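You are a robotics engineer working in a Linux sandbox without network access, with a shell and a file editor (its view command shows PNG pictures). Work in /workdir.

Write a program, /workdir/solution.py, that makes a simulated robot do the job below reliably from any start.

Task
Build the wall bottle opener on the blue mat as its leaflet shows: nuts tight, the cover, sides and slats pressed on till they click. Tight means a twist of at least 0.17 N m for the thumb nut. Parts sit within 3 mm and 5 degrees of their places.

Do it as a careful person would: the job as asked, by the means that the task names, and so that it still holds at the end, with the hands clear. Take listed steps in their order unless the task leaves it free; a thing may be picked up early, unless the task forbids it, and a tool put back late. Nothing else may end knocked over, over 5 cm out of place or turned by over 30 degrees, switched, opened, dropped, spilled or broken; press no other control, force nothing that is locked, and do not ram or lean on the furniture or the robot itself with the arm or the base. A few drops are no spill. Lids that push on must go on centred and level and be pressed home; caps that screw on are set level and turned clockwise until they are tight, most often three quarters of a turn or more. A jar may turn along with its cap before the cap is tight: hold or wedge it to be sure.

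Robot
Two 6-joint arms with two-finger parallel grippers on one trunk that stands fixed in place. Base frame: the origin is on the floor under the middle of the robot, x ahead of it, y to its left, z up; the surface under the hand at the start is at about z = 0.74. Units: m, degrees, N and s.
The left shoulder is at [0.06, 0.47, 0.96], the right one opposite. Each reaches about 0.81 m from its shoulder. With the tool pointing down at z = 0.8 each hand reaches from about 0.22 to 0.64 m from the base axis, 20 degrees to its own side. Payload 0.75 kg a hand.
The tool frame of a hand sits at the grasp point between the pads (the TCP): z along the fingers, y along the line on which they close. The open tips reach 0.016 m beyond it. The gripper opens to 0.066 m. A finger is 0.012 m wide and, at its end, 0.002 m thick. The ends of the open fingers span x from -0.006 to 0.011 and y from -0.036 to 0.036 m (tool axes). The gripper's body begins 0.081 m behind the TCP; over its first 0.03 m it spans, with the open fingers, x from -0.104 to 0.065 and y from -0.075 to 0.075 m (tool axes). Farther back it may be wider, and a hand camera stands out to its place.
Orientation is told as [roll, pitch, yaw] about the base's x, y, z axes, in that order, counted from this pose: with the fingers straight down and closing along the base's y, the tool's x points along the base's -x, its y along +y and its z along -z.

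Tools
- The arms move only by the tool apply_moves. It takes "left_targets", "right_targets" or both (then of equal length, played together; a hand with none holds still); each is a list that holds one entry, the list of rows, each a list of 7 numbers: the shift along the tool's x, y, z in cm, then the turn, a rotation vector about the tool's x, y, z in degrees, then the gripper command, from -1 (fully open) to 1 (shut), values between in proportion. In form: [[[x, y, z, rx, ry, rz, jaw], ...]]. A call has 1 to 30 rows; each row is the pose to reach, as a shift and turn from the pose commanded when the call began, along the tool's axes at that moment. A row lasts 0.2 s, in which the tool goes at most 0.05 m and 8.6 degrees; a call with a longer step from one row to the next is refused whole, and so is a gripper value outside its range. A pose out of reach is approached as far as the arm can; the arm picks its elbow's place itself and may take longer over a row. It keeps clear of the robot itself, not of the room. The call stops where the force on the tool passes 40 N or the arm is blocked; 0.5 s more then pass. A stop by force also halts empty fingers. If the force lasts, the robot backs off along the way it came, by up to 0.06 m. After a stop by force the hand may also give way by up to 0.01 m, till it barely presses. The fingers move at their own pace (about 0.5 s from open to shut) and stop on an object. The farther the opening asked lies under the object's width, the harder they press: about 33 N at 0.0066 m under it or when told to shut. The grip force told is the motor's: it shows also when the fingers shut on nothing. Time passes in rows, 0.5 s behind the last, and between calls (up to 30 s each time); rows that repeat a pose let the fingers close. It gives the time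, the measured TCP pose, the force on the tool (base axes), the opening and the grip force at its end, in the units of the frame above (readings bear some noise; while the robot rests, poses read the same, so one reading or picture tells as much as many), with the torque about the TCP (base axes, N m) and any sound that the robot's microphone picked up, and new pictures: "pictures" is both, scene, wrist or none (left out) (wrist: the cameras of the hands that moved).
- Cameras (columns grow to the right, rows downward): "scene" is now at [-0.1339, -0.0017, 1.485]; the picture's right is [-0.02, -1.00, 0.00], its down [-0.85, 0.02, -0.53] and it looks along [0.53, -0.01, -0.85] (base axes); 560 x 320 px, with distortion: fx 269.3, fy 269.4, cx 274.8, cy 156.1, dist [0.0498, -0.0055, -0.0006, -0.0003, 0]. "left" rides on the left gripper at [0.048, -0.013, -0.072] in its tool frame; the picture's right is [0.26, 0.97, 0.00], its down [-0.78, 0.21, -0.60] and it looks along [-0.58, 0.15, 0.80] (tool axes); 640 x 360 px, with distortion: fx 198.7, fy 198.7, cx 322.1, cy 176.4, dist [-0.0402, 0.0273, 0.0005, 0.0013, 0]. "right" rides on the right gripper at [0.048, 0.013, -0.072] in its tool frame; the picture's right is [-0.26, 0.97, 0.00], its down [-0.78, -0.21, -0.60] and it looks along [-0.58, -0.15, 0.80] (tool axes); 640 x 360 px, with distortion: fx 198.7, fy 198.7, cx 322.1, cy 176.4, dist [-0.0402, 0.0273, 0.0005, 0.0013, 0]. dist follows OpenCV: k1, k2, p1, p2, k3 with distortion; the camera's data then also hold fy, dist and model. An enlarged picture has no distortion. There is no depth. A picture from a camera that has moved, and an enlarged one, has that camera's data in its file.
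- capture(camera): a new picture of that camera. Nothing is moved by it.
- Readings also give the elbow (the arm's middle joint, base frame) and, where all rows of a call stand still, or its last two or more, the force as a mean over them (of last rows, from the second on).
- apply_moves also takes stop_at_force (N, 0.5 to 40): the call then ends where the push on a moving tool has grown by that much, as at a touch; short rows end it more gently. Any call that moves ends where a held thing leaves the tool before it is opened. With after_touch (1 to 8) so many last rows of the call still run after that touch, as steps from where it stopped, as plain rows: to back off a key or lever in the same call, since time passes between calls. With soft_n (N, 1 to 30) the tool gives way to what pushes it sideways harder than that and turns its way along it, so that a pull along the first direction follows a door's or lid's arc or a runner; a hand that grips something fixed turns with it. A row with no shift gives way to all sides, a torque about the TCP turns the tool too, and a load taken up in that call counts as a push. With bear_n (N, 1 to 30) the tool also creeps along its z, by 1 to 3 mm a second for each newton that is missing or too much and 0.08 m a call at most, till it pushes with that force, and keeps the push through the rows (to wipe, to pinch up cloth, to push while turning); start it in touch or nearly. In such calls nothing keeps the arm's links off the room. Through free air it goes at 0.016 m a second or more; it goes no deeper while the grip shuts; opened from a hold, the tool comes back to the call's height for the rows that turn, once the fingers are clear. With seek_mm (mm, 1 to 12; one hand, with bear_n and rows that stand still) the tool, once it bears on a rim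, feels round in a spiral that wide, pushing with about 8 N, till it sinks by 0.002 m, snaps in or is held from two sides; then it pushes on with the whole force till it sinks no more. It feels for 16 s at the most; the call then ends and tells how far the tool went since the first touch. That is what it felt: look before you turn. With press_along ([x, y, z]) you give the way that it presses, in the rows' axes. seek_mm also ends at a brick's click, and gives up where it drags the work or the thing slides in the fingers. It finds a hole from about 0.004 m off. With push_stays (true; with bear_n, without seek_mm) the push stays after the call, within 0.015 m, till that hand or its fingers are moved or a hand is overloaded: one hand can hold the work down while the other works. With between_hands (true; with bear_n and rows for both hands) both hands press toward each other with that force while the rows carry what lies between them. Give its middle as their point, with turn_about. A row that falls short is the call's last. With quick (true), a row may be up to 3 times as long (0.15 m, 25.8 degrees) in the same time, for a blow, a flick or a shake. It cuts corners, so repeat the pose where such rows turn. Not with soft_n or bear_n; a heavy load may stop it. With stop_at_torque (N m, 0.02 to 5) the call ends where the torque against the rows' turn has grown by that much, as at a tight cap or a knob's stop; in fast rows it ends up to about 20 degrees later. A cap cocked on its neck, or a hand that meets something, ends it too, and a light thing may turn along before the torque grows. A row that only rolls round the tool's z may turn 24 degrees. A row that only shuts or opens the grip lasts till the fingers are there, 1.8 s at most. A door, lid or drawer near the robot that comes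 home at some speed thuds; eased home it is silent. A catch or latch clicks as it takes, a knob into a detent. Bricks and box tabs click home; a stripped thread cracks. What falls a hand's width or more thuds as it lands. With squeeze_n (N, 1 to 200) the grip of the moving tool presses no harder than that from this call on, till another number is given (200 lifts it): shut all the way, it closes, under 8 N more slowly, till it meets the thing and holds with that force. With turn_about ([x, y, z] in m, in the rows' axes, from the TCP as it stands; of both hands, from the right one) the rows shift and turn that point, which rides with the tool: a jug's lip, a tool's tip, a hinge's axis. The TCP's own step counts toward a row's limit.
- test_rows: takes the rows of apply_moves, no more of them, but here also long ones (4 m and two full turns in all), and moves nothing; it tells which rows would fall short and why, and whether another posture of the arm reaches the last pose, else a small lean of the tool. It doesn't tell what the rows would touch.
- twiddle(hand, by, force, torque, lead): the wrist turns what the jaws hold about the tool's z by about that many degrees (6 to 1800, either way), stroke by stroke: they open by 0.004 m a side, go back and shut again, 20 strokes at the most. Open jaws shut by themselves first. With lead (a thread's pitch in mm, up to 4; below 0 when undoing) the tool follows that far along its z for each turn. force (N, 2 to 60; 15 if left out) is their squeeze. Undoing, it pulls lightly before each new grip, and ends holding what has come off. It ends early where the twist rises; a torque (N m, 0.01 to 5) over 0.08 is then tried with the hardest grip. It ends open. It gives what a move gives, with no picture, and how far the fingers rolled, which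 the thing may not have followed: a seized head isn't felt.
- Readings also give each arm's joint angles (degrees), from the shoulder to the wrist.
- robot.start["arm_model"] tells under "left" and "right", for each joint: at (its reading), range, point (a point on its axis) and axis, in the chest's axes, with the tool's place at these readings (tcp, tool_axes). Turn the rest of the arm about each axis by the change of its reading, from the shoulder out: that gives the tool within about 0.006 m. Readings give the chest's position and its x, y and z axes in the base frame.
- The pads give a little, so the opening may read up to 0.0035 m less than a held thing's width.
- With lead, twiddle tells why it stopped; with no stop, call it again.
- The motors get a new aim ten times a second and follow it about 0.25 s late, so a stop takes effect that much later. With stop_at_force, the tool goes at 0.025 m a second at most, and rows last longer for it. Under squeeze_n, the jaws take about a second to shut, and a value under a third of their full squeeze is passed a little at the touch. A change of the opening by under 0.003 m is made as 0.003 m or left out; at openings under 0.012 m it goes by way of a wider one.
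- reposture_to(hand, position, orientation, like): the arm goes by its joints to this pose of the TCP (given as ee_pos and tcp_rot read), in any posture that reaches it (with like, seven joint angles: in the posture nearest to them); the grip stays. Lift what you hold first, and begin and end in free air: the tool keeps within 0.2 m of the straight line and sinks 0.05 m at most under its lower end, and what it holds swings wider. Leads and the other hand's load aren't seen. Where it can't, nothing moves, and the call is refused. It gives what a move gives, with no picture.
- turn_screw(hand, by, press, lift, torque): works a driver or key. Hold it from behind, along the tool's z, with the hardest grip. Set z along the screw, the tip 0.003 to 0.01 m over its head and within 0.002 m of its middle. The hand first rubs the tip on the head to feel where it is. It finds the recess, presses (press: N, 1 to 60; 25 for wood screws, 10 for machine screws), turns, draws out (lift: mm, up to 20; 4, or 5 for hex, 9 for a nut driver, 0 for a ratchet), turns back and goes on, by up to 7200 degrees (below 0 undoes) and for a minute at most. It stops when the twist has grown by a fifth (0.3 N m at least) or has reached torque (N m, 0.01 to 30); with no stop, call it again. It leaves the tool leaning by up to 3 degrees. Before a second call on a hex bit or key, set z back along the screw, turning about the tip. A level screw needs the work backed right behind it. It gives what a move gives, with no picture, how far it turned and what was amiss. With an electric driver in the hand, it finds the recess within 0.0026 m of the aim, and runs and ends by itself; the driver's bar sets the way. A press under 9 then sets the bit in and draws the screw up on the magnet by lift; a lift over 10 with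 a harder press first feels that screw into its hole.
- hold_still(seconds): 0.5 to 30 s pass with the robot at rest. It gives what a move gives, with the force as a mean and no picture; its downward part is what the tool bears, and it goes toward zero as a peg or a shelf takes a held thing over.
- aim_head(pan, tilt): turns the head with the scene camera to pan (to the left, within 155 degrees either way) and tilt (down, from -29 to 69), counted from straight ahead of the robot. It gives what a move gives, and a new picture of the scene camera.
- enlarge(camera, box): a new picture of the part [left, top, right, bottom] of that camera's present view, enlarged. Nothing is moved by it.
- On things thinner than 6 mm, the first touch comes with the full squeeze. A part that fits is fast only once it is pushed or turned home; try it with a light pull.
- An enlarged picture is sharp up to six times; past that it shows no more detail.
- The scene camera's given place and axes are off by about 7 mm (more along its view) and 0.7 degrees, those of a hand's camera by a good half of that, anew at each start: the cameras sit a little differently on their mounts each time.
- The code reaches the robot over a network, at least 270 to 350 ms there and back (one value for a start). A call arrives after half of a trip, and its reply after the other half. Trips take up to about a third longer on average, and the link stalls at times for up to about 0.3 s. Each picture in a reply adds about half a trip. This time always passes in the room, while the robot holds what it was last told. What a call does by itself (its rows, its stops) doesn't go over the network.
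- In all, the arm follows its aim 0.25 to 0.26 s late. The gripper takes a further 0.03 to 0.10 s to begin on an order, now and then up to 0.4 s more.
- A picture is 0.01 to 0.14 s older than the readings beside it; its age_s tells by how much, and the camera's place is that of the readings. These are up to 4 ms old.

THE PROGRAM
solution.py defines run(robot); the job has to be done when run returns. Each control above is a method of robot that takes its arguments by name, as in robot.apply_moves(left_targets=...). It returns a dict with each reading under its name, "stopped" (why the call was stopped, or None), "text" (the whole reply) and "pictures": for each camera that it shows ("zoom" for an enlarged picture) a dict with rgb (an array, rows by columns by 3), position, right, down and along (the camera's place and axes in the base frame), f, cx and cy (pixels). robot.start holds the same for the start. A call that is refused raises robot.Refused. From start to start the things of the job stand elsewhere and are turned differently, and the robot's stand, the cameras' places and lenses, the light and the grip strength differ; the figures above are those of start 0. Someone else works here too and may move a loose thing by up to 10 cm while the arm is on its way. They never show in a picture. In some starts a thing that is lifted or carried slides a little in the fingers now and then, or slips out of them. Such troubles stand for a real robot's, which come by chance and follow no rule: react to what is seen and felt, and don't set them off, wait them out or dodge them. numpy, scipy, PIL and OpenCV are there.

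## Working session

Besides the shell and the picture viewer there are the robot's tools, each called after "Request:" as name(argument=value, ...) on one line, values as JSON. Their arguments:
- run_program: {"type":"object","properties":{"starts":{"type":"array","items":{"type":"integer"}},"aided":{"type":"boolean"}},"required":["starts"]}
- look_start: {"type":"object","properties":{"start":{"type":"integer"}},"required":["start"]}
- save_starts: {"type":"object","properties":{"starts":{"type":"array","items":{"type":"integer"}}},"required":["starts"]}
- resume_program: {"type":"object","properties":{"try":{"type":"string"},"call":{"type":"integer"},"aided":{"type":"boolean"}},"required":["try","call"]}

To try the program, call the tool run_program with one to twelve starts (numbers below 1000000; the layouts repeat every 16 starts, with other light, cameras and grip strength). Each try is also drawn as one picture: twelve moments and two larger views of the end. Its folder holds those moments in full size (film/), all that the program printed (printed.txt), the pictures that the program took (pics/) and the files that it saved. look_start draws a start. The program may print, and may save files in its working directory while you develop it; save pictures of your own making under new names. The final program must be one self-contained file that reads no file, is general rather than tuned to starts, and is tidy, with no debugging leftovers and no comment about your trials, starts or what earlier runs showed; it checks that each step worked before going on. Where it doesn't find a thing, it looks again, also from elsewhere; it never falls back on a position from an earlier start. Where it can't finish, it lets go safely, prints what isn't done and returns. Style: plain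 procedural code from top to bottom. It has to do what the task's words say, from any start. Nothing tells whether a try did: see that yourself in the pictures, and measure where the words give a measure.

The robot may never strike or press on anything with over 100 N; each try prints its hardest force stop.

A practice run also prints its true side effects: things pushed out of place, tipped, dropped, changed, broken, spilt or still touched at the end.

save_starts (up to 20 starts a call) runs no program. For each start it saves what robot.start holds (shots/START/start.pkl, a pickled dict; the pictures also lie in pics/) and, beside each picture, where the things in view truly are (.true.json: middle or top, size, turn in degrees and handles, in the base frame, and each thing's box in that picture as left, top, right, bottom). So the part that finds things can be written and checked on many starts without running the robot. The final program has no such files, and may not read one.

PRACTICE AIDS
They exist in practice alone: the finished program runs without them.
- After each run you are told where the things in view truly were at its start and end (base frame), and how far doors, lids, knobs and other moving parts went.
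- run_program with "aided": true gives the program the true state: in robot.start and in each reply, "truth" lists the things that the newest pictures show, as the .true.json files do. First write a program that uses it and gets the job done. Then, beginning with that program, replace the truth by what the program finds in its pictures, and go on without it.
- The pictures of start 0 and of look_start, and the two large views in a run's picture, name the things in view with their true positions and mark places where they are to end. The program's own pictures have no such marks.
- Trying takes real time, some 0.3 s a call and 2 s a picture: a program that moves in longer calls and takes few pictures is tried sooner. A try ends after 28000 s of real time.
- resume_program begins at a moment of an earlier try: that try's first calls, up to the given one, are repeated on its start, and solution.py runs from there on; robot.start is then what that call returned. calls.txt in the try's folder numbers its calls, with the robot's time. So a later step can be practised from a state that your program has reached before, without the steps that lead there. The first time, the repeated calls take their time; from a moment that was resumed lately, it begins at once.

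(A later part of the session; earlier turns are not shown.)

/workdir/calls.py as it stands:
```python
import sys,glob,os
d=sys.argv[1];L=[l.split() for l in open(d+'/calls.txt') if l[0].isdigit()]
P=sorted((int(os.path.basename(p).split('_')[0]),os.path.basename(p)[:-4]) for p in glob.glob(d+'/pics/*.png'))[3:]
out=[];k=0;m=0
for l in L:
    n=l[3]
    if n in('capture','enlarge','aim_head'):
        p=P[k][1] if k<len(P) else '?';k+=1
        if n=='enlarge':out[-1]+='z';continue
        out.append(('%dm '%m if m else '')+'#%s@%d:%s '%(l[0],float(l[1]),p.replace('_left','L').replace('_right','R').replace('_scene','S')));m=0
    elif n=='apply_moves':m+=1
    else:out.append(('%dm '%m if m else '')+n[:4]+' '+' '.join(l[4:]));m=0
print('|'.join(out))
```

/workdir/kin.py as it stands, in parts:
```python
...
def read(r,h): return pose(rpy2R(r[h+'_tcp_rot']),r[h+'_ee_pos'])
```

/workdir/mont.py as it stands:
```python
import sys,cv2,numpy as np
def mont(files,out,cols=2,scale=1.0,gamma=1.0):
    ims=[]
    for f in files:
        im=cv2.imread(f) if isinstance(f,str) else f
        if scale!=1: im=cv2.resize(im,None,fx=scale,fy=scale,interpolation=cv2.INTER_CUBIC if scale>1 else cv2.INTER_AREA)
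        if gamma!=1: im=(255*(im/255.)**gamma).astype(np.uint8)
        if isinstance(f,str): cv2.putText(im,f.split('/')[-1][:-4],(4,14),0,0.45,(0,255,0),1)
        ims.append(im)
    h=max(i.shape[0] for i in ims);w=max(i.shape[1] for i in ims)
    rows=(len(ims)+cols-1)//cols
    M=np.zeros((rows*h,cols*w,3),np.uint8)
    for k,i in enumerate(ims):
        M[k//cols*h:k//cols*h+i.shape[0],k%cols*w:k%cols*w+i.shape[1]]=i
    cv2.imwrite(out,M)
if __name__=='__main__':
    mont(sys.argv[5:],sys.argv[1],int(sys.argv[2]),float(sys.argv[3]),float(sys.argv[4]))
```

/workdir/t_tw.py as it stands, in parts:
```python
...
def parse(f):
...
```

```bash
cd /workdir; export PYTHONPATH=.:$PYTHONPATH OMP_NUM_THREADS=1; for n in 184 177 178 180 183 185 186; do echo "== $n"; python3 calls.py runs/049_start$n; echo; done; sed -n '2218,2300p' solution.py
```

```text
== 184
repo |repo |#3@5:003S |#4@6:004S zzzz|2m #11@28:012L z|1m #14@31:015L z|1m #17@34:019L |1m #19@39:022L |1m #21@44:024L |4m #26@57:032R z|1m #29@61:035R z|1m #32@64:039R |1m #34@68:042R |1m #36@72:044R |4m #41@87:052L z|7m #50@109:065L z|2m #54@114:069L z|6m #62@125:079L z|3m #67@132:085L z|3m #72@147:092L z|7m #81@163:102L z|2m #85@168:107L z|3m #90@174:113L z|3m #95@180:118L z|1m #98@186:122L z|5m #105@198:130L z|2m #109@202:135L z|6m #117@213:144L z|10m #129@232:157L z|1m #132@238:161L z|18m #152@283:184L z|18m #172@326:206L z|18m #192@371:228L z|18m #212@415:250L z|16m repo |2m #233@457:273L z|4m repo |2m #242@469:283L z|1m #245@471:286L z|3m #250@487:291L z|6m #258@504:300L z|2m #262@508:304L z|5m #269@518:312L z|11m #282@538:325L z|3m #287@553:331L z|18m #307@597:352L z|18m #327@641:374L z|18m #347@688:395L z|18m #367@730:416L z|16m repo |2m #388@771:438L z|4m repo |2m #397@784:447L z|1m #400@787:450L z|2m #404@801:455L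 z|6m #412@817:463L z|2m #416@821:467L z|3m #421@828:472L z|3m #426@835:477L z|4m #432@851:484R z|10m #444@873:496R z|4m #450@883:502R z|4m #456@898:509L z|9m #467@918:520L z|2m #471@922:524L z|5m #478@931:531L z|3m #483@938:537L z|1m #486@943:540L z|9m #497@967:551L z|2m #501@972:555L z|7m #510@983:564L z|4m #516@992:571L z|2m #520@1003:575L z|5m #527@1017:582L z|2m #531@1022:586L z|2m #535@1027:590L z|7m #544@1042:600L z|1m #547@1047:603L |12m #560@1068:616L |3m #564@1082:620L z|7m #573@1103:630L z|2m #577@1108:634L z|2m #581@1113:638L z|5m #588@1123:645L z|7m #597@1137:654L z|2m #601@1149:658L z|7m #610@1165:668L z|2m #614@1169:672L z|4m #620@1177:678L z|5m #627@1187:685L z|1m #630@1192:688L z|5m #637@1205:695L z|2m #641@1210:699L z|5m #648@1219:707L z|5m #655@1230:714L z

== 177
repo |repo |#3@5:003S |#4@5:004S zzzz|2m #11@25:012L z|1m #14@28:015L z|1m #17@30:019L |1m #19@35:021L |1m #21@40:024L |4m #26@53:031R z|1m #29@56:034R z|1m #32@59:038R |1m #34@63:041R |1m #36@68:043R |4m #41@82:051L z|5m repo |3m #52@103:065S zzzz|2m #59@117:073L z|9m #70@143:087L z|2m #74@148:092L z|12m #88@167:108L z|3m #93@173:113L z|1m #96@178:117L z|5m #103@191:125L z|2m #107@195:129L z|4m #113@203:136L z|3m #118@209:141L z|3m #123@228:147L z|5m #130@240:155L z|2m #134@243:159L z|3m #139@249:165L z|10m #151@267:178L z|1m #154@272:182L z|18m #174@314:204L z|20m #196@359:229L z|20m #218@404:253L z|18m #238@445:275L z|20m #260@493:298L z|4m repo |2m #269@503:308L z|10m repo |2m #284@528:324L z|1m #287@531:327L z|1m #290@536:330L z|6m #298@555:339L z|2m #302@558:343L z|8m #312@571:353L z|11m #325@591:367L z|3m #330@606:372L z|18m #350@648:393L z|18m #370@690:415L z|18m #390@734:436L z|18m #410@775:457L z|16m repo |2m #431@814:479L z|4m repo |2m #440@826:488L z|1m #443@829:491L z|2m #447@838:495L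 z|5m #454@852:503L z|2m #458@856:507L z|3m #463@862:512L z|3m #468@868:517L z|3m #473@883:522R z|8m #483@901:533R z|4m #489@910:539R z|4m #495@925:545L z|7m #504@941:555L z|2m #508@945:559L z|5m #515@954:566L z|4m #521@962:572L z|3m #526@975:577R z|8m #536@995:588R z|2m #540@999:592R z|9m #551@1013:603R z|5m #558@1021:610R z|4m #564@1029:616R z|4m #570@1044:622L z|5m #577@1058:630L z|2m #581@1063:634L z|3m #586@1068:639L z|5m #593@1077:646L z|6m #601@1089:654L z|1m #604@1093:657L |12m #617@1114:671L |1m #619@1118:673L z|5m #626@1131:680L z|2m #630@1136:684L z|14m #646@1158:700L z|3m #651@1165:706L z|2m #655@1171:710L z|3m #660@1176:715L z|5m #667@1184:722L z|7m #676@1198:731L z|4m #682@1213:737R z|5m #689@1225:745R z|2m #693@1229:749R z|4m #699@1236:755R z|5m #706@1246:762R z|4m #712@1260:768L z|9m #723@1278:779L z|2m #727@1282:783L z|4m #733@1290:790L z|5m #740@1300:797L z

== 178
repo |repo |#3@5:003S |#4@5:004S zzzz|2m #11@27:012L z|1m #14@30:015L z|1m #17@32:019L |1m #19@36:022L |1m #21@41:024L |3m #25@52:030R z|1m #28@55:033R z|1m #31@58:037R |1m #33@63:039R |1m #35@67:042R |3m #39@79:048L z|5m #46@92:057L z|3m #51@99:063L z|6m #59@109:072L z|3m #64@115:078L z|1m #67@121:082L z|5m #74@133:091L z|2m #78@139:096L z|12m #92@157:112L z|3m #97@163:118L z|2m #101@173:123L z|5m #108@188:131L z|2m #112@192:135L z|3m #117@198:141L z|10m #129@216:154L z|2m #133@225:159L z|15m #150@256:178L z|15m #167@287:197L z|15m #184@317:216L z|15m #201@351:235L z|15m #218@381:253L z|15m #235@413:272L z|15m #252@444:290L z|14m repo |2m #271@476:310L z|4m repo |2m #280@488:320L z|1m #283@491:323L z|1m #286@497:326L z|6m #294@517:335L z|2m #298@520:339L z|3m #303@526:344L z|10m #315@545:357L z|2m #319@556:361L z|15m #336@588:379L z|15m #353@619:397L z|15m #370@650:415L z|15m #387@682:433L z|15m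 #404@712:451L z|15m #421@744:469L z|15m #438@775:486L z|15m #455@806:504L z|4m repo |2m #464@818:513L z|6m repo |2m #475@832:525L z|1m #478@834:528L z|4m #484@850:534R z|6m #492@865:542R z|2m #496@869:547R z|3m #501@875:552R z|3m #506@883:557R z|1m #509@888:560R z|7m #518@905:569R z|2m #522@908:573R z|6m #530@918:582R z|3m #535@924:587R z|2m #539@928:591R z|9m #550@942:602R z|3m #555@948:607R z|2m #559@952:611R z|6m #567@962:619R z|3m #572@968:625R z|3m #577@973:630R z|8m #587@985:640R z|4m #593@994:646R z|1m #596@1000:649R z|6m #604@1017:658R z|2m #608@1021:662R z|2m #612@1025:666R z|5m #619@1033:673R z|4m #625@1041:679R z|1m #628@1050:682R |31m #660@1098:715R |2m #663@1107:718R z|5m #670@1120:725R z|2m #674@1124:729R z|2m #678@1130:734R z|5m #685@1139:741R z|7m #694@1154:750R z|2m #698@1164:754R |17m #716@1190:773R |2m #719@1198:776R z|7m #728@1213:785R z|2m #732@1218:789R z|#734@1221:791R z|9m #745@1235:802R z|5m #752@1245:809R z|7m #761@1260:819R z|2m #765@1272:823R z|5m #772@1284:830R z|2m #776@1288:834R z|5m #783@1296:841R z|5m #790@1306:848R z|1m #793@1312:851R z|7m #802@1328:861R z|2m #806@1331:865R z|5m #813@1340:872R z|5m #820@1350:879R z

== 180
repo |repo |#3@5:003S |#4@5:004S zzzz|2m #11@29:012L z|1m #14@32:015L z|1m #17@35:019L |1m #19@39:022L |1m #21@44:024L |4m #26@57:032R z|1m #29@60:035R z|1m #32@63:039R |1m #34@67:042R |1m #36@72:044R |3m #40@94:051L |15m #56@119:071L |1m #58@125:074L z|7m #67@142:085L z|2m #71@147:089L z|6m #79@158:099L z|3m #84@165:104L z|1m #87@170:108L z|5m #94@181:116L z|2m #98@187:120L z|3m #103@193:126L z|3m #108@200:132L z|2m #112@214:137L z|8m #122@241:149L z|4m #128@251:155L z|1m #131@258:159L z|5m #138@274:167L z|2m #142@278:171L z|3m #147@285:176L z|10m #159@304:190L z|2m #163@313:194L z|15m #180@352:213L z|15m #197@391:232L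 z|15m #214@429:251L z|15m #231@467:269L z|15m #248@506:288L z|15m #265@545:306L z|4m repo |2m #274@557:315L z|4m repo |2m #283@569:325L z|1m #286@572:328L z|2m #290@588:332L z|6m #298@609:341L z|5m #305@621:348L z|3m #310@638:354L z|1m #313@643:357L z|7m #322@663:366L z|2m #326@667:371L z|13m #341@690:386L z|10m #353@709:399L z|2m #357@719:403L z|15m #374@753:421L z|15m #391@786:439L z|15m #408@818:456L z|15m #425@851:474L z|15m #442@883:492L z|15m #459@915:510L z|15m #476@948:527L z|14m repo |2m #495@982:547L z|4m repo |2m #504@996:556L z|1m #507@999:559L z|4m #513@1016:566R z|6m #521@1033:574R z|2m #525@1037:578R z|3m #530@1043:583R z|3m #535@1049:588R z|1m #538@1056:591R z|6m #546@1071:600R z|2m #550@1076:604R z|4m #556@1083:610R z|5m #563@1094:617R z|1m #566@1100:620R z|6m #574@1116:628R z|2m #578@1120:632R z|7m #587@1131:642R z|5m #594@1140:649R z|4m #600@1148:655R z|2m #604@1159:659R z|5m #611@1172:666R z|2m #615@1176:670R z|2m #619@1180:674R z|7m #628@1195:684R z|4m #634@1210:690L |18m #653@1239:709L |3m #657@1253:714R |13m #671@1275:728R |2m #674@1283:731R z|5m #681@1294:738R z|2m #685@1299:742R z|2m #689@1304:746R z|7m #698@1318:755R z|2m #702@1328:760R z|5m #709@1341:767R z|2m #713@1345:771R z|5m #720@1354:778R z|5m #727@1365:785R z|1m #730@1370:788R z|5m #737@1385:795R z|2m #741@1388:799R z|5m #748@1397:807R z|5m #755@1408:814R z

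== 183
repo |repo |#3@5:003S |#4@6:004S zzzz|2m #11@27:012L z|1m #14@30:015L z|1m #17@33:019L |1m #19@39:022L |1m #21@43:024L |4m #26@56:031R z|1m #29@59:034R z|1m #32@62:038R |1m #34@67:041R |1m #36@72:043R |4m #41@86:051L z|7m #50@108:064L z|2m #54@113:068L z|6m #62@125:078L z|3m #67@131:084L z|1m #70@137:088L z|5m #77@148:096L z|2m #81@155:101L z|3m #86@161:106L z|3m #91@167:112L z|3m #96@184:118L z|5m #103@196:126L z|2m #107@200:131L z|3m #112@205:136L z|11m #125@226:151L z|2m #129@234:156L z|18m #149@277:179L z|18m #169@319:201L z|18m #189@361:223L z|18m #209@404:245L z|18m #229@447:267L z|4m repo |2m #238@459:277L z|4m repo |2m #247@472:286L z|1m #250@475:289L z|2m #254@485:294L z|7m #263@508:303L z|2m #267@511:308L z|3m #272@517:313L z|10m #284@536:326L z|2m #288@547:330L z|15m #305@584:348L z|15m #322@620:366L z|15m #339@658:384L z|15m #356@696:402L z|15m #373@733:420L z|14m repo |2m #392@773:440L z|9m repo |2m #406@800:455L z|1m #409@802:458L z|2m #413@816:462R z|10m #425@837:475R z|4m #431@847:481R z|4m #437@863:487L z|7m #446@879:497L z|2m #450@883:501L z|3m #455@889:506L z|3m #460@895:511L z|4m #466@911:517R z|8m #476@930:528R z|4m #482@940:534R z|4m #488@956:540L z|7m #497@973:550L z|2m #501@977:554L z|4m #507@985:560L z|3m #512@991:565L z|4m #518@1006:571R z|10m #530@1030:584R z|2m #534@1034:588R z|2m #538@1038:592R z|5m #545@1047:599R z|4m #551@1055:605R z|1m #554@1063:608R |18m #573@1092:628R |2m #576@1104:631R z|5m #583@1117:638R z|2m #587@1122:642R z|2m #591@1126:646R z|5m #598@1136:654R z|8m repo |1m #610@1155:666R z|1m #613@1161:669R |8m #622@1177:678R z|1m #625@1184:681R |18m #644@1214:701R |4m #649@1228:706L |9m #659@1244:716L |4m #664@1258:722R z|7m #673@1272:731R z|2m #677@1277:735R z|2m #681@1282:739R z|5m #688@1292:746R z|8m #698@1308:756R z|2m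 #702@1319:761R z|5m #709@1333:768R z|2m #713@1337:772R z|5m #720@1346:779R z|5m #727@1356:786R z|4m #733@1370:792L z|5m #740@1382:799L z|2m #744@1386:803L z|4m #750@1393:810L z|5m #757@1404:817L z

== 185
repo |repo |#3@5:003S |#4@6:004S zzzz|2m #11@27:012L z|1m #14@30:015L z|1m #17@33:019L |1m #19@38:022L |1m #21@42:024L |4m #26@56:031R z|1m #29@58:034R z|1m #32@61:038R |1m #34@65:041R |1m #36@70:043R |4m #41@84:051L z|7m #50@106:063L z|2m #54@112:068L z|5m #61@121:076L z|3m #66@127:082L z|1m #69@132:085L z|5m #76@145:094L z|2m #80@149:098L z|4m #86@157:105L z|3m #91@163:111L z|2m #95@175:116L z|7m #104@189:126L z|2m #108@193:131L z|3m #113@199:136L z|10m #125@218:150L z|2m #129@226:154L z|18m #149@268:178L z|18m #169@311:200L z|18m #189@352:222L z|18m #209@395:245L z|16m repo |2m #230@436:267L z|1m #233@438:270L z|1m #236@444:274L z|11m #249@470:288L z|2m #253@473:292L z|8m #263@487:302L z|10m #275@506:315L z|2m #279@518:319L z|15m #296@554:338L z|15m #313@589:356L z|15m #330@624:374L z|15m #347@661:392L z|15m #364@694:410L z|14m repo |2m #383@732:430L z|4m repo |2m #392@743:439L z|1m #395@746:442L z|2m #399@760:447R z|1m #402@767:450S zzzz|2m #409@788:457R z|8m #419@807:467R z|4m #425@817:474R z|4m #431@833:480L z|7m #440@849:489L z|2m #444@852:494L z|3m #449@858:499L z|3m #454@865:504L z|4m #460@881:510R z|8m #470@902:521R z|5m #477@913:528R z|4m #483@929:534L z|5m #490@942:541L z|2m #494@946:546L z|12m #508@965:560L z|3m #513@971:565L z|4m #519@985:571R z|10m #531@1008:584R z|2m #535@1013:588R z|4m #541@1020:594R z|4m #547@1027:600R z|4m #553@1044:606L |16m #570@1070:624L |4m #575@1090:629R |22m #598@1123:653R |1m #600@1129:655R |17m #618@1156:673R |1m #620@1165:676R |18m #639@1193:695R |2m #642@1204:698R z|5m #649@1217:705R z|2m #653@1223:709R z|#655@1225:711R z|3m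 #660@1233:717R z|2m #664@1239:721R z|8m #674@1252:731R z|8m #684@1269:741R z|2m #688@1279:745R |37m #726@1336:784R |4m #731@1350:789L z|5m #738@1362:796L z|2m #742@1367:801L z|3m #747@1372:806L z|5m #754@1382:813L z|6m #762@1394:821L z|4m #768@1408:827R z|5m #775@1420:834R z|2m #779@1425:838R z|4m #785@1432:844R z|3m #790@1437:850R z|2m #794@1442:854R z|7m #803@1453:863R z|3m #808@1459:868R z|2m #812@1464:872R z|6m #820@1474:880R z|7m #829@1488:889R z|1m #832@1494:892R z|7m #841@1509:901R z|4m #847@1518:908R z|3m #852@1530:913L z|5m #859@1542:920L z|2m #863@1546:924L z|4m #869@1553:930L z|3m #874@1559:935L z|2m #878@1562:939L z|5m #885@1571:946L z|5m #892@1582:953L z

== 186
repo |repo |#3@5:003S |#4@5:004S zzzz|2m #11@28:012L z|1m #14@30:015L z|1m #17@33:019L |1m #19@38:022L |1m #21@43:025L |4m #26@56:032R z|1m #29@59:035R z|1m #32@62:039R |1m #34@66:042R |1m #36@71:044R |1m #38@85:048R z|7m #47@101:059R z|2m #51@106:064R z|6m #59@118:074R z|3m #64@124:080R z|2m #68@149:085L z|9m #79@173:099L z|4m #85@182:106L z|4m #91@200:113R z|9m #102@221:126R z|2m #106@226:130R z|4m #112@234:137R z|3m #117@240:142R z|3m #122@261:148L z|7m #131@284:159L z|4m #137@294:165L z|4m #143@312:172R z|5m #150@326:180R z|2m #154@330:184R z|6m #162@340:193R z|11m #175@360:207R z|2m #179@370:211R z|15m #196@407:230R z|15m #213@443:249R z|15m #230@481:267R z|15m #247@517:286R z|15m #264@553:304R z|15m #281@588:322R z|4m repo |2m #290@600:331R z|4m repo |2m #299@617:341R z|6m repo |2m #310@632:352R z|1m #313@635:355R z|3m #318@651:361L z|6m #326@667:369L z|2m #330@671:373L z|3m #335@677:378L z|10m #347@696:391L z|4m #353@711:397R z|15m #370@747:415R z|15m #387@780:433R z|15m #404@813:451R z|15m #421@845:469R z|15m #438@877:486R z|15m #455@910:504R z|15m #472@944:522R z|14m repo |2m #491@980:541R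 z|4m repo |2m #500@996:551R z|11m repo |2m #516@1023:567R z|1m #519@1026:570R z|3m #524@1041:575R z|6m #532@1058:584R z|2m #536@1061:588R z|4m #542@1069:594R z|3m #547@1075:599R z|2m #551@1085:603R z|5m #558@1099:611R z|2m #562@1103:615R z|4m #568@1110:621R z|9m #579@1128:632R z|4m #585@1144:638L |6m #592@1155:645L z|3m #597@1168:651L z|6m #605@1184:659L z|2m #609@1188:663L z|4m #615@1195:669L z|5m #622@1203:676L z|4m #628@1211:682L z|2m #632@1220:686L z|5m #639@1233:694L z|2m #643@1238:698L z|5m #650@1247:705L z|5m #657@1256:712L z|7m #666@1270:721L z|4m #672@1285:727R |23m #696@1321:752R |2m #699@1328:755S zzzz|2m #706@1339:762L |19m #726@1369:782L |2m #729@1377:785L z|5m #736@1389:792L z|2m #740@1395:796L z|2m #744@1400:801L z|5m #751@1410:808L z|7m #760@1424:817L z|2m #764@1435:821L z|5m #771@1449:828L z|2m #775@1452:832L z|6m #783@1463:840L z|4m #789@1471:846L z|4m #795@1489:853R z|7m #804@1510:862R z|4m #810@1519:868R z|3m #815@1532:873L z|9m #826@1551:884L z|2m #830@1555:888L z|6m #838@1566:897L z|6m #846@1578:905L z

def fit_part(job, arm):
    """Fits the held part. Returns whether it has clicked home or is seen at its place afterwards."""
    part = arm['held']
    kind = part['kind']
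    for attempt in range(4):
        if not approach(job, arm):
            return False
        if (hook_into if kind in SLOTTED else lower_onto)(job, arm, attempt):
            break
        ease(arm)
        move(arm, raised(grip_pose(arm), 0.02))
    else:
        return False
    if kind == 'nut':
        catch_thread(job, arm)
    push_down(arm, raised(grip_pose(arm), -0.003), *[] if kind in CLICKING else [()])
    let_go(arm)
    if kind == 'nut':
        return in_place(job, arm, part, THREAD + 0.002)
    for top in TOPS[kind] * 2:
        seen = in_place(job, arm, part)
        if arm['clicked'] if kind in CLICKING else seen:
            return True
        arm = press_on(job, part, top) or arm
    return seen or in_place(job, arm, part)


# ---------------------------------------------------------------- the job

# The leaflet's steps: the part, and its place on the board (mm and degrees).
STEPS = [(kind, flat(u * MM, v * MM, z * MM, yaw * DEG)) for kind, u, v, z, yaw in (
    ('plinth', -90, 0, 20, 0), ('opener', -90, 0, 30, 0), ('nut', -135, 0, 35, 0), ('nut', -45, 0, 35, 0),
    ('slug', 16, 0, 20, 0), ('cover', 16, 0, 20, 0), ('bottom', 147.15, 0, 12, 90),
    ('side', 108, 43, 10.6, 0), ('side', 108, -43, 10.6, 0), ('slat', 137, 0, 62.6, 0), ('slat', 79, 0, 62.6, 0))]


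def tighten(job, nut):
    """Screws a nut tight, and finds the board anew each time that fails. Returns whether the nut is tight."""
    for _ in range(4):
        if screw_tight(job, nut):
            return True
        survey(job)
        centre_board(job)
    return False


def do_step(job, kind, place):
    """Brings a part of this kind to its place, making up for what goes wrong. Returns whether that step is done."""
    job['failures'] = 0
    for _ in range(40):
        plan = plan_step(job, kind, place)
        arm, part, worked = None, None, False
        if plan is None:
            useless = [body for body in job['parts'] if body['kind'] == kind and body['state'] == 'loose']
            job['sought in vain'] = [(kind, middle_of(body)) for body in useless] * 2
        elif plan['move'] == 'slide':
            # A part that the slide lets down has to be found anew.
            worked, part = slide_board(job, plan) and 'released' not in plan, plan.get('released')
        else:
            arm, part = plan['arm'], plan['part']
            part['place'] = invert(job['board']['pose']) @ plan['goal']
            if pick_up(job, plan):
                worked = put_down(job, arm, plan['goal']) if plan['move'] == 'rest' else fit_part(job, arm)
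            if worked and plan['move'] == 'fit':
                return kind != 'nut' or tighten(job, part)
        if not worked and not (plan and 'outdated' in plan):
            job['failures'] += 1 if plan else 3
            known = arm is not None and arm['held'] is not None and free_hand(job, arm)
            if job['failures'] > 17:
                break
            survey(job, None if known else part)
    return False


def centre_board(job):
    """Slides the board back to the mat's middle as far as it has left that."""
    for _ in range(4):
        plan = plan_centring(job)
        if plan is None:
            return
        if not slide_board(job, plan):
            survey(job)
```

View /workdir/runs/049_start183/film.png

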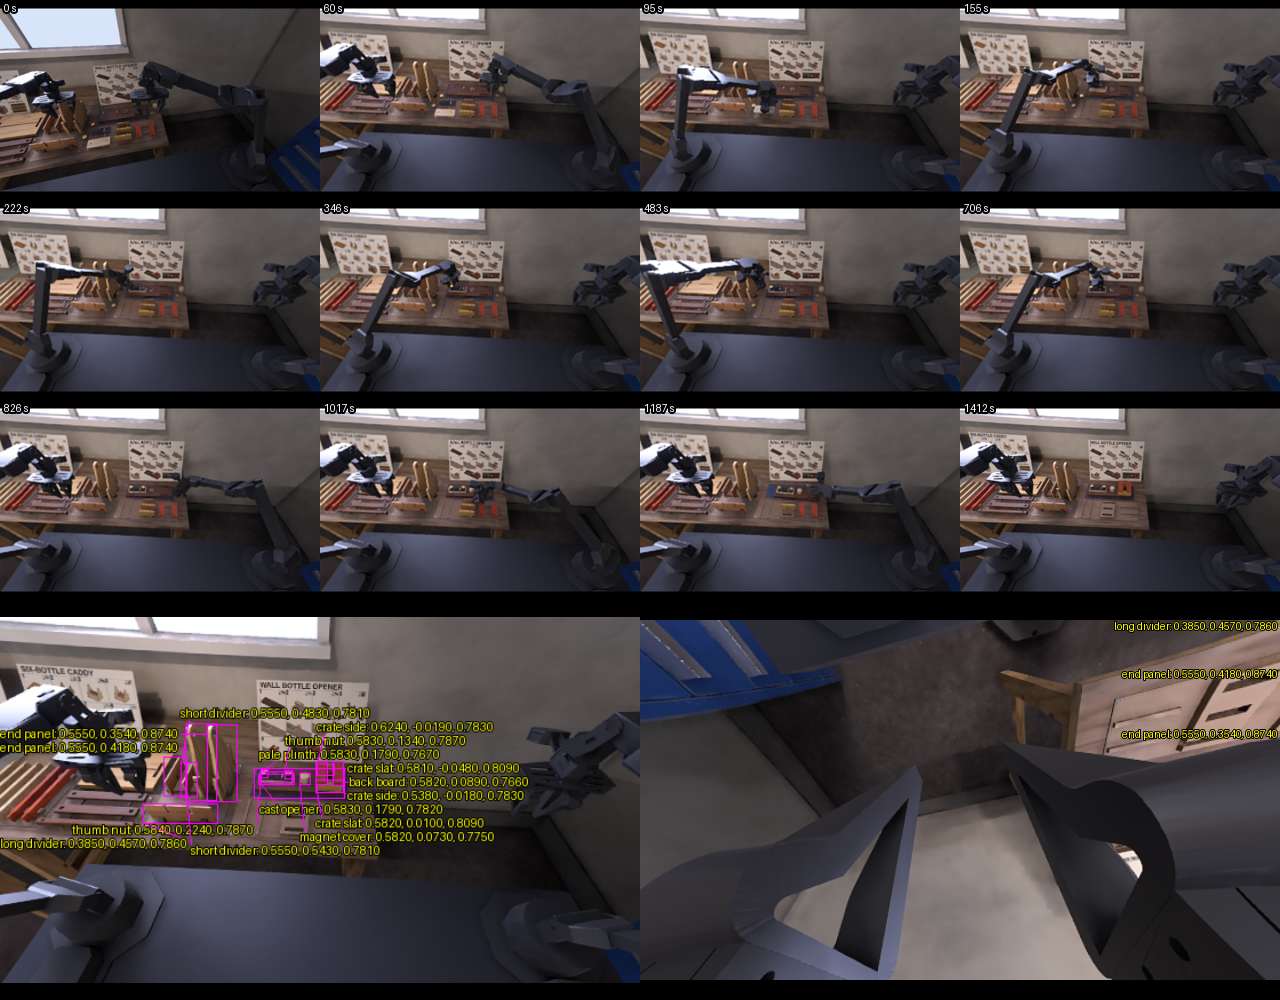

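View /workdir/runs/049_start185/film.png

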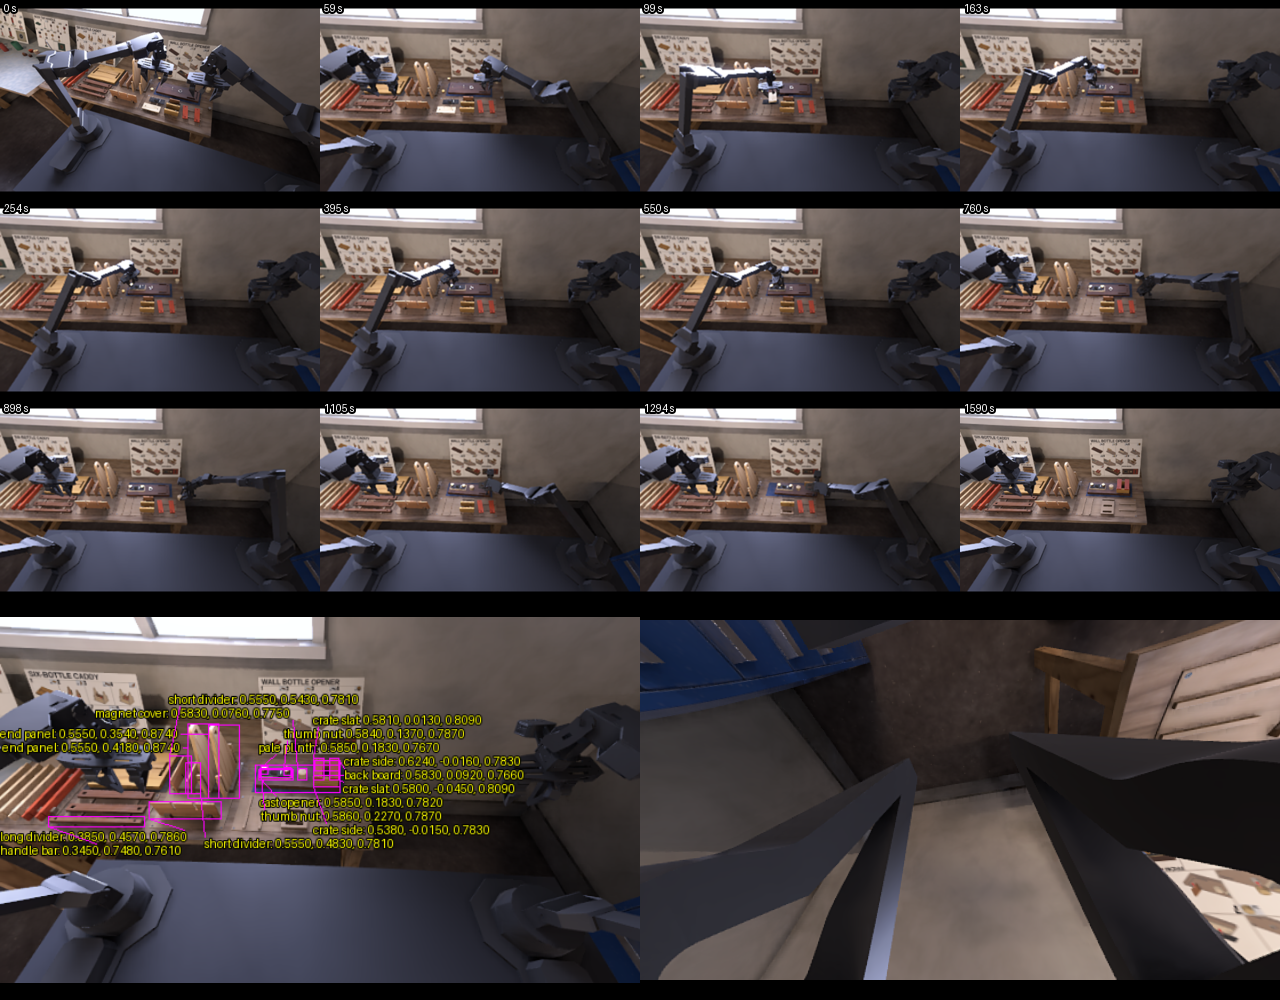

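```bash
cd /workdir; export PYTHONPATH=.:$PYTHONPATH OMP_NUM_THREADS=1
ls runs/049_start177/pics | grep png | sed -n 14,26p | tr '\n' ' '; echo
r=runs/049_start
python3 mont.py /tmp/a.jpg 3 0.8 0.8 ${r}177/pics/051_left.png ${r}177/pics/065_scene.png ${r}177/pics/073_left.png ${r}183/pics/646_right.png ${r}183/pics/654_right.png ${r}183/pics/666_right.png ${r}185/pics/447_right.png ${r}185/pics/457_right.png ${r}185/pics/467_right.png ${r}186/pics/727_right.png ${r}186/pics/752_right.png ${r}186/pics/762_left.png
f=""; for n in 176 177 178 179 180 181 182 183 184 185 186 187; do f="$f $(ls ${r}$n/pics/*_left.png ${r}$n/pics/*_right.png | sort | tail -1)"; done; echo $f
python3 mont.py /tmp/b.jpg 3 0.8 0.7 $f
sed -n '41,53p' ${r}177/calls.txt; sed -n '596,612p' ${r}183/calls.txt; sed -n '2121,2147p' solution.py; sed -n '1852,1892p' solution.py;  sed -n '1942,1966p' solution.py
```

```text
019_left.png 021_left.png 024_left.png 031_right.png 032_zoom.png 034_right.png 035_zoom.png 038_right.png 041_right.png 043_right.png 051_left.png 052_zoom.png 065_scene.png 
runs/049_start176/pics/728_right.png runs/049_start177/pics/797_left.png runs/049_start178/pics/879_right.png runs/049_start179/pics/735_right.png runs/049_start180/pics/814_right.png runs/049_start181/pics/798_left.png runs/049_start182/pics/752_right.png runs/049_start183/pics/817_left.png runs/049_start184/pics/714_left.png runs/049_start185/pics/953_left.png runs/049_start186/pics/905_left.png runs/049_start187/pics/761_left.png
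41 82.7 s capture
42 83.2 s enlarge
43 85.5 s apply_moves
44 87.1 s apply_moves
45 88.5 s apply_moves
46 91.0 s apply_moves
47 92.4 s apply_moves
48 93.5 s reposture_to
49 95.7 s apply_moves
50 100.7 s apply_moves
51 102.7 s apply_moves
52 103.1 s capture
53 103.5 s enlarge
596 1134.4 s apply_moves
597 1135.9 s apply_moves
598 1136.3 s capture
599 1136.9 s enlarge
600 1139.2 s apply_moves
601 1141.1 s apply_moves
602 1143.0 s apply_moves
603 1144.9 s apply_moves
604 1146.8 s apply_moves
605 1148.4 s apply_moves
606 1149.9 s apply_moves
607 1151.6 s apply_moves
608 1152.7 s reposture_to
609 1155.0 s apply_moves
610 1155.3 s capture
611 1155.8 s enlarge
612 1161.4 s apply_moves
def push_down(arm, goal, forces=(8, 13, 18, 23, 28, 32)):
    """Pushes down ever harder till something clicks, and eases off."""
    for force in forces:
        if arm['clicked'] or bear(arm, goal, force, 5)['stopped']:
            break
    ease(arm)


def press_on(job, part, top):
    """Presses a part home with the shut fingertips. Returns the arm that did; or None."""
    point = np.array(top) * MM + UP * 0.009
    plan = plan_touch(job, carry(part['pose'], point))
    if plan is None:
        return None
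    arm, goal = plan
    touch = invert(part['pose']) @ goal
    if not travel(job, arm, raised(goal, HOVER)):
        return None
    look(job, arm)
    arm.update(opening=0, clicked=False)
    move(arm, raised(part['pose'] @ touch, 0.01))
    move(arm, part['pose'] @ touch, 0.002)
    push_down(arm, raised(part['pose'] @ touch, -0.005), *[] if part['kind'] in CLICKING else [(3, 7)])
    move(arm, raised(part['pose'] @ touch, HOVER))
    set_opening(arm, STROKE_OPENING)
    return arm

def take_hold(job, plan):
    """Looks at a thing from close by, and shuts the fingers on it. Returns whether they hold it."""
    arm, body = plan['arm'], plan['part']
    arm['opening'], expected = plan['opening'], body['pose']
    if not travel(job, arm, backed(body['pose'] @ plan['grasp'], HOVER)):
        return False
    if look(job, arm, body, body is not job['board']) is None:
        job['sought in vain'].append((body['kind'], middle_of(body)))
        return False
    corners = body['shape']['corners']
    if np.abs(carry(expected, corners) - carry(body['pose'], corners)).max() > 0.006:
        plan['outdated'] = True
        return False
    goal = body['pose'] @ plan['grasp']
    for _ in range(3):
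        move(arm, backed(goal, 0.012))
        move(arm, goal, 0.003)
        off = difference(goal, grip_pose(arm))
        if size(off[:2]) < 0.0025 and abs(off[2]) < 0.002:
            break
    if size(off[:3]) < 0.005:
        for opening in [*np.arange(plan['opening'], plan['width'] + 0.004, -0.012)[1:], 0]:
            set_opening(arm, opening)
        if holds(arm, plan['width']) or 'any hold' in plan and arm['gap'] > 0.008:
            return True
        set_opening(arm, plan['opening'])
    move(arm, backed(goal, HOVER))
    return False


def pick_up(job, plan):
    arm, part = plan['arm'], plan['part']
    if not take_hold(job, plan):
        return False
    part.update(state='held', grip=squared(invert(grip_pose(arm)) @ part['pose'], part['kind']), width=arm['gap'] + 0.001)
    part['came from'] = plan['goal'] if 'any hold' in plan else part['pose']
    arm.update(held=part, clicked=False)
    move(arm, backed(grip_pose(arm), HOVER))
    return holds(arm, part['width'])


def slide_board(job, plan):
    """Drags the board by a handle, with a pull that grows while it lags. Returns whether it is then seen near its goal."""
    arm, board = plan['arm'], job['board']
    if not take_hold(job, plan):
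        return False
    grasp = invert(board['pose']) @ grip_pose(arm)
    way = np.array(between(board['pose'], plan['goal'], 0.001, 0.2 * DEG)) @ grasp
    tips, pull, reached = placed(way, TIP[None])[:, 0, :2], np.zeros(2), 0
    for _ in range(14 + len(way) // 4):
        ahead = min(reached + 7, len(way) - 1)
        stopped = bear(arm, way[ahead], 3, 3, pull)['stopped']
        tip = carry(grip_pose(arm), TIP)[:2]
        pull, reached = pull + 280 * (tips[ahead] - tip), np.linalg.norm(tips - tip, axis=1).argmin()
        if stopped or size(tips[-1] - tip) < 0.0015 or size(pull) > 24 or not holds(arm, plan['width']):
            break
    ease(arm)
    frame = grip_pose(arm) @ invert(grasp)
    frame = flat(*frame[:2, 3], board['pose'][2, 3], yaw_of(frame))
    for body in assembly(job)[::-1]:
        body['pose'] = frame @ invert(board['pose']) @ body['pose']
    board['stirred'] = True
    let_go(arm)
    return look(job, arm, board, False) is not None and size(difference(board['pose'], plan['goal'])[:2]) < 0.012
```

View /tmp/a.jpg

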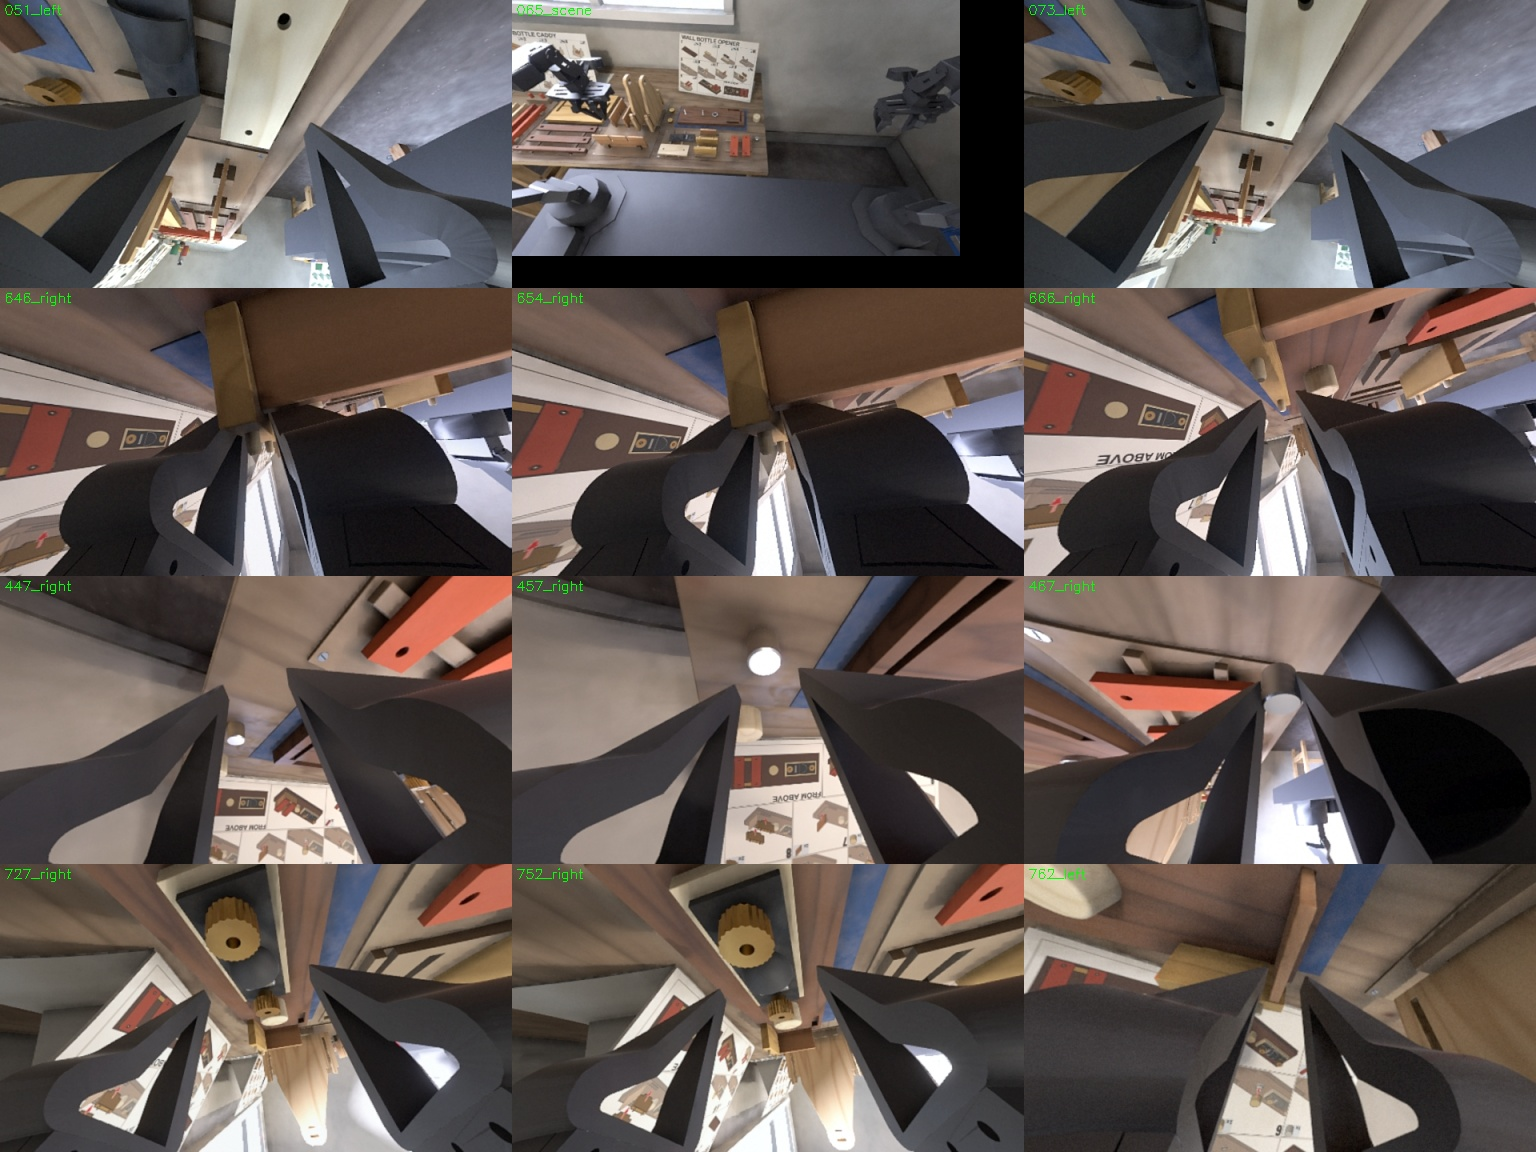

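View /tmp/b.jpg

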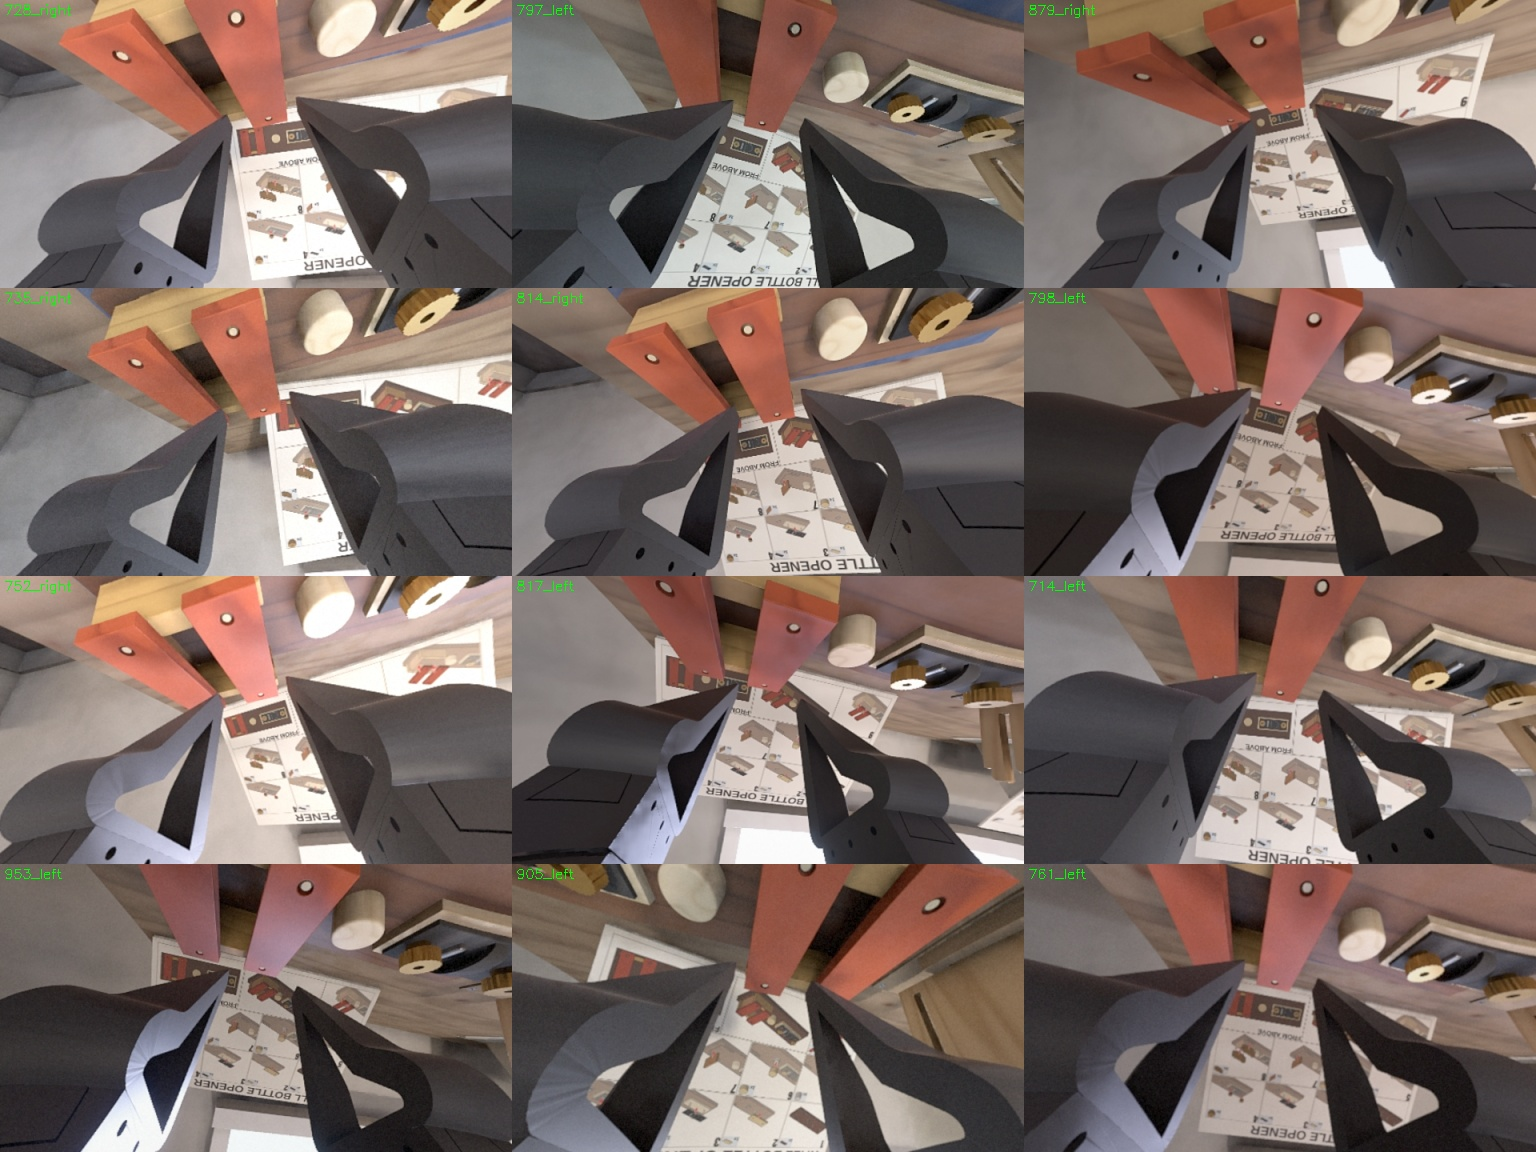

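```bash
cd /workdir; export PYTHONPATH=.:$PYTHONPATH OMP_NUM_THREADS=1
r=runs/049_start
python3 calls.py ${r}181 | tr '|' '\n' | tail -16 | tr '\n' '|'; echo
python3 mont.py /tmp/c.jpg 3 0.8 0.7 ${r}177/pics/731_left.png ${r}177/pics/749_right.png ${r}183/pics/756_right.png ${r}183/pics/772_right.png ${r}184/pics/654_left.png ${r}184/pics/672_left.png ${r}185/pics/821_left.png ${r}185/pics/892_right.png $(ls ${r}181/pics/*_left.png ${r}181/pics/*_right.png | sort | tail -14 | sed -n '1p;2p;4p;5p')
python3 -c "import ast;ast.parse(open('solution.py').read());print('ok')"; grep -n -E "open\(|pickle|truth|imwrite|np\.load" solution.py
```

```text
20m #648@1196:703L |1m #650@1202:706L z|5m #657@1214:713L z|2m #661@1218:717L z|9m #672@1233:728L z|7m #681@1248:737L z|3m #686@1263:743L z|5m #693@1276:750L z|2m #697@1280:754L z|4m #703@1287:760L z|6m #711@1299:768L z|1m #714@1303:771L z|7m #723@1319:780L z|2m #727@1324:784L z|4m #733@1332:791L z|5m #740@1343:798L z|
ok
```

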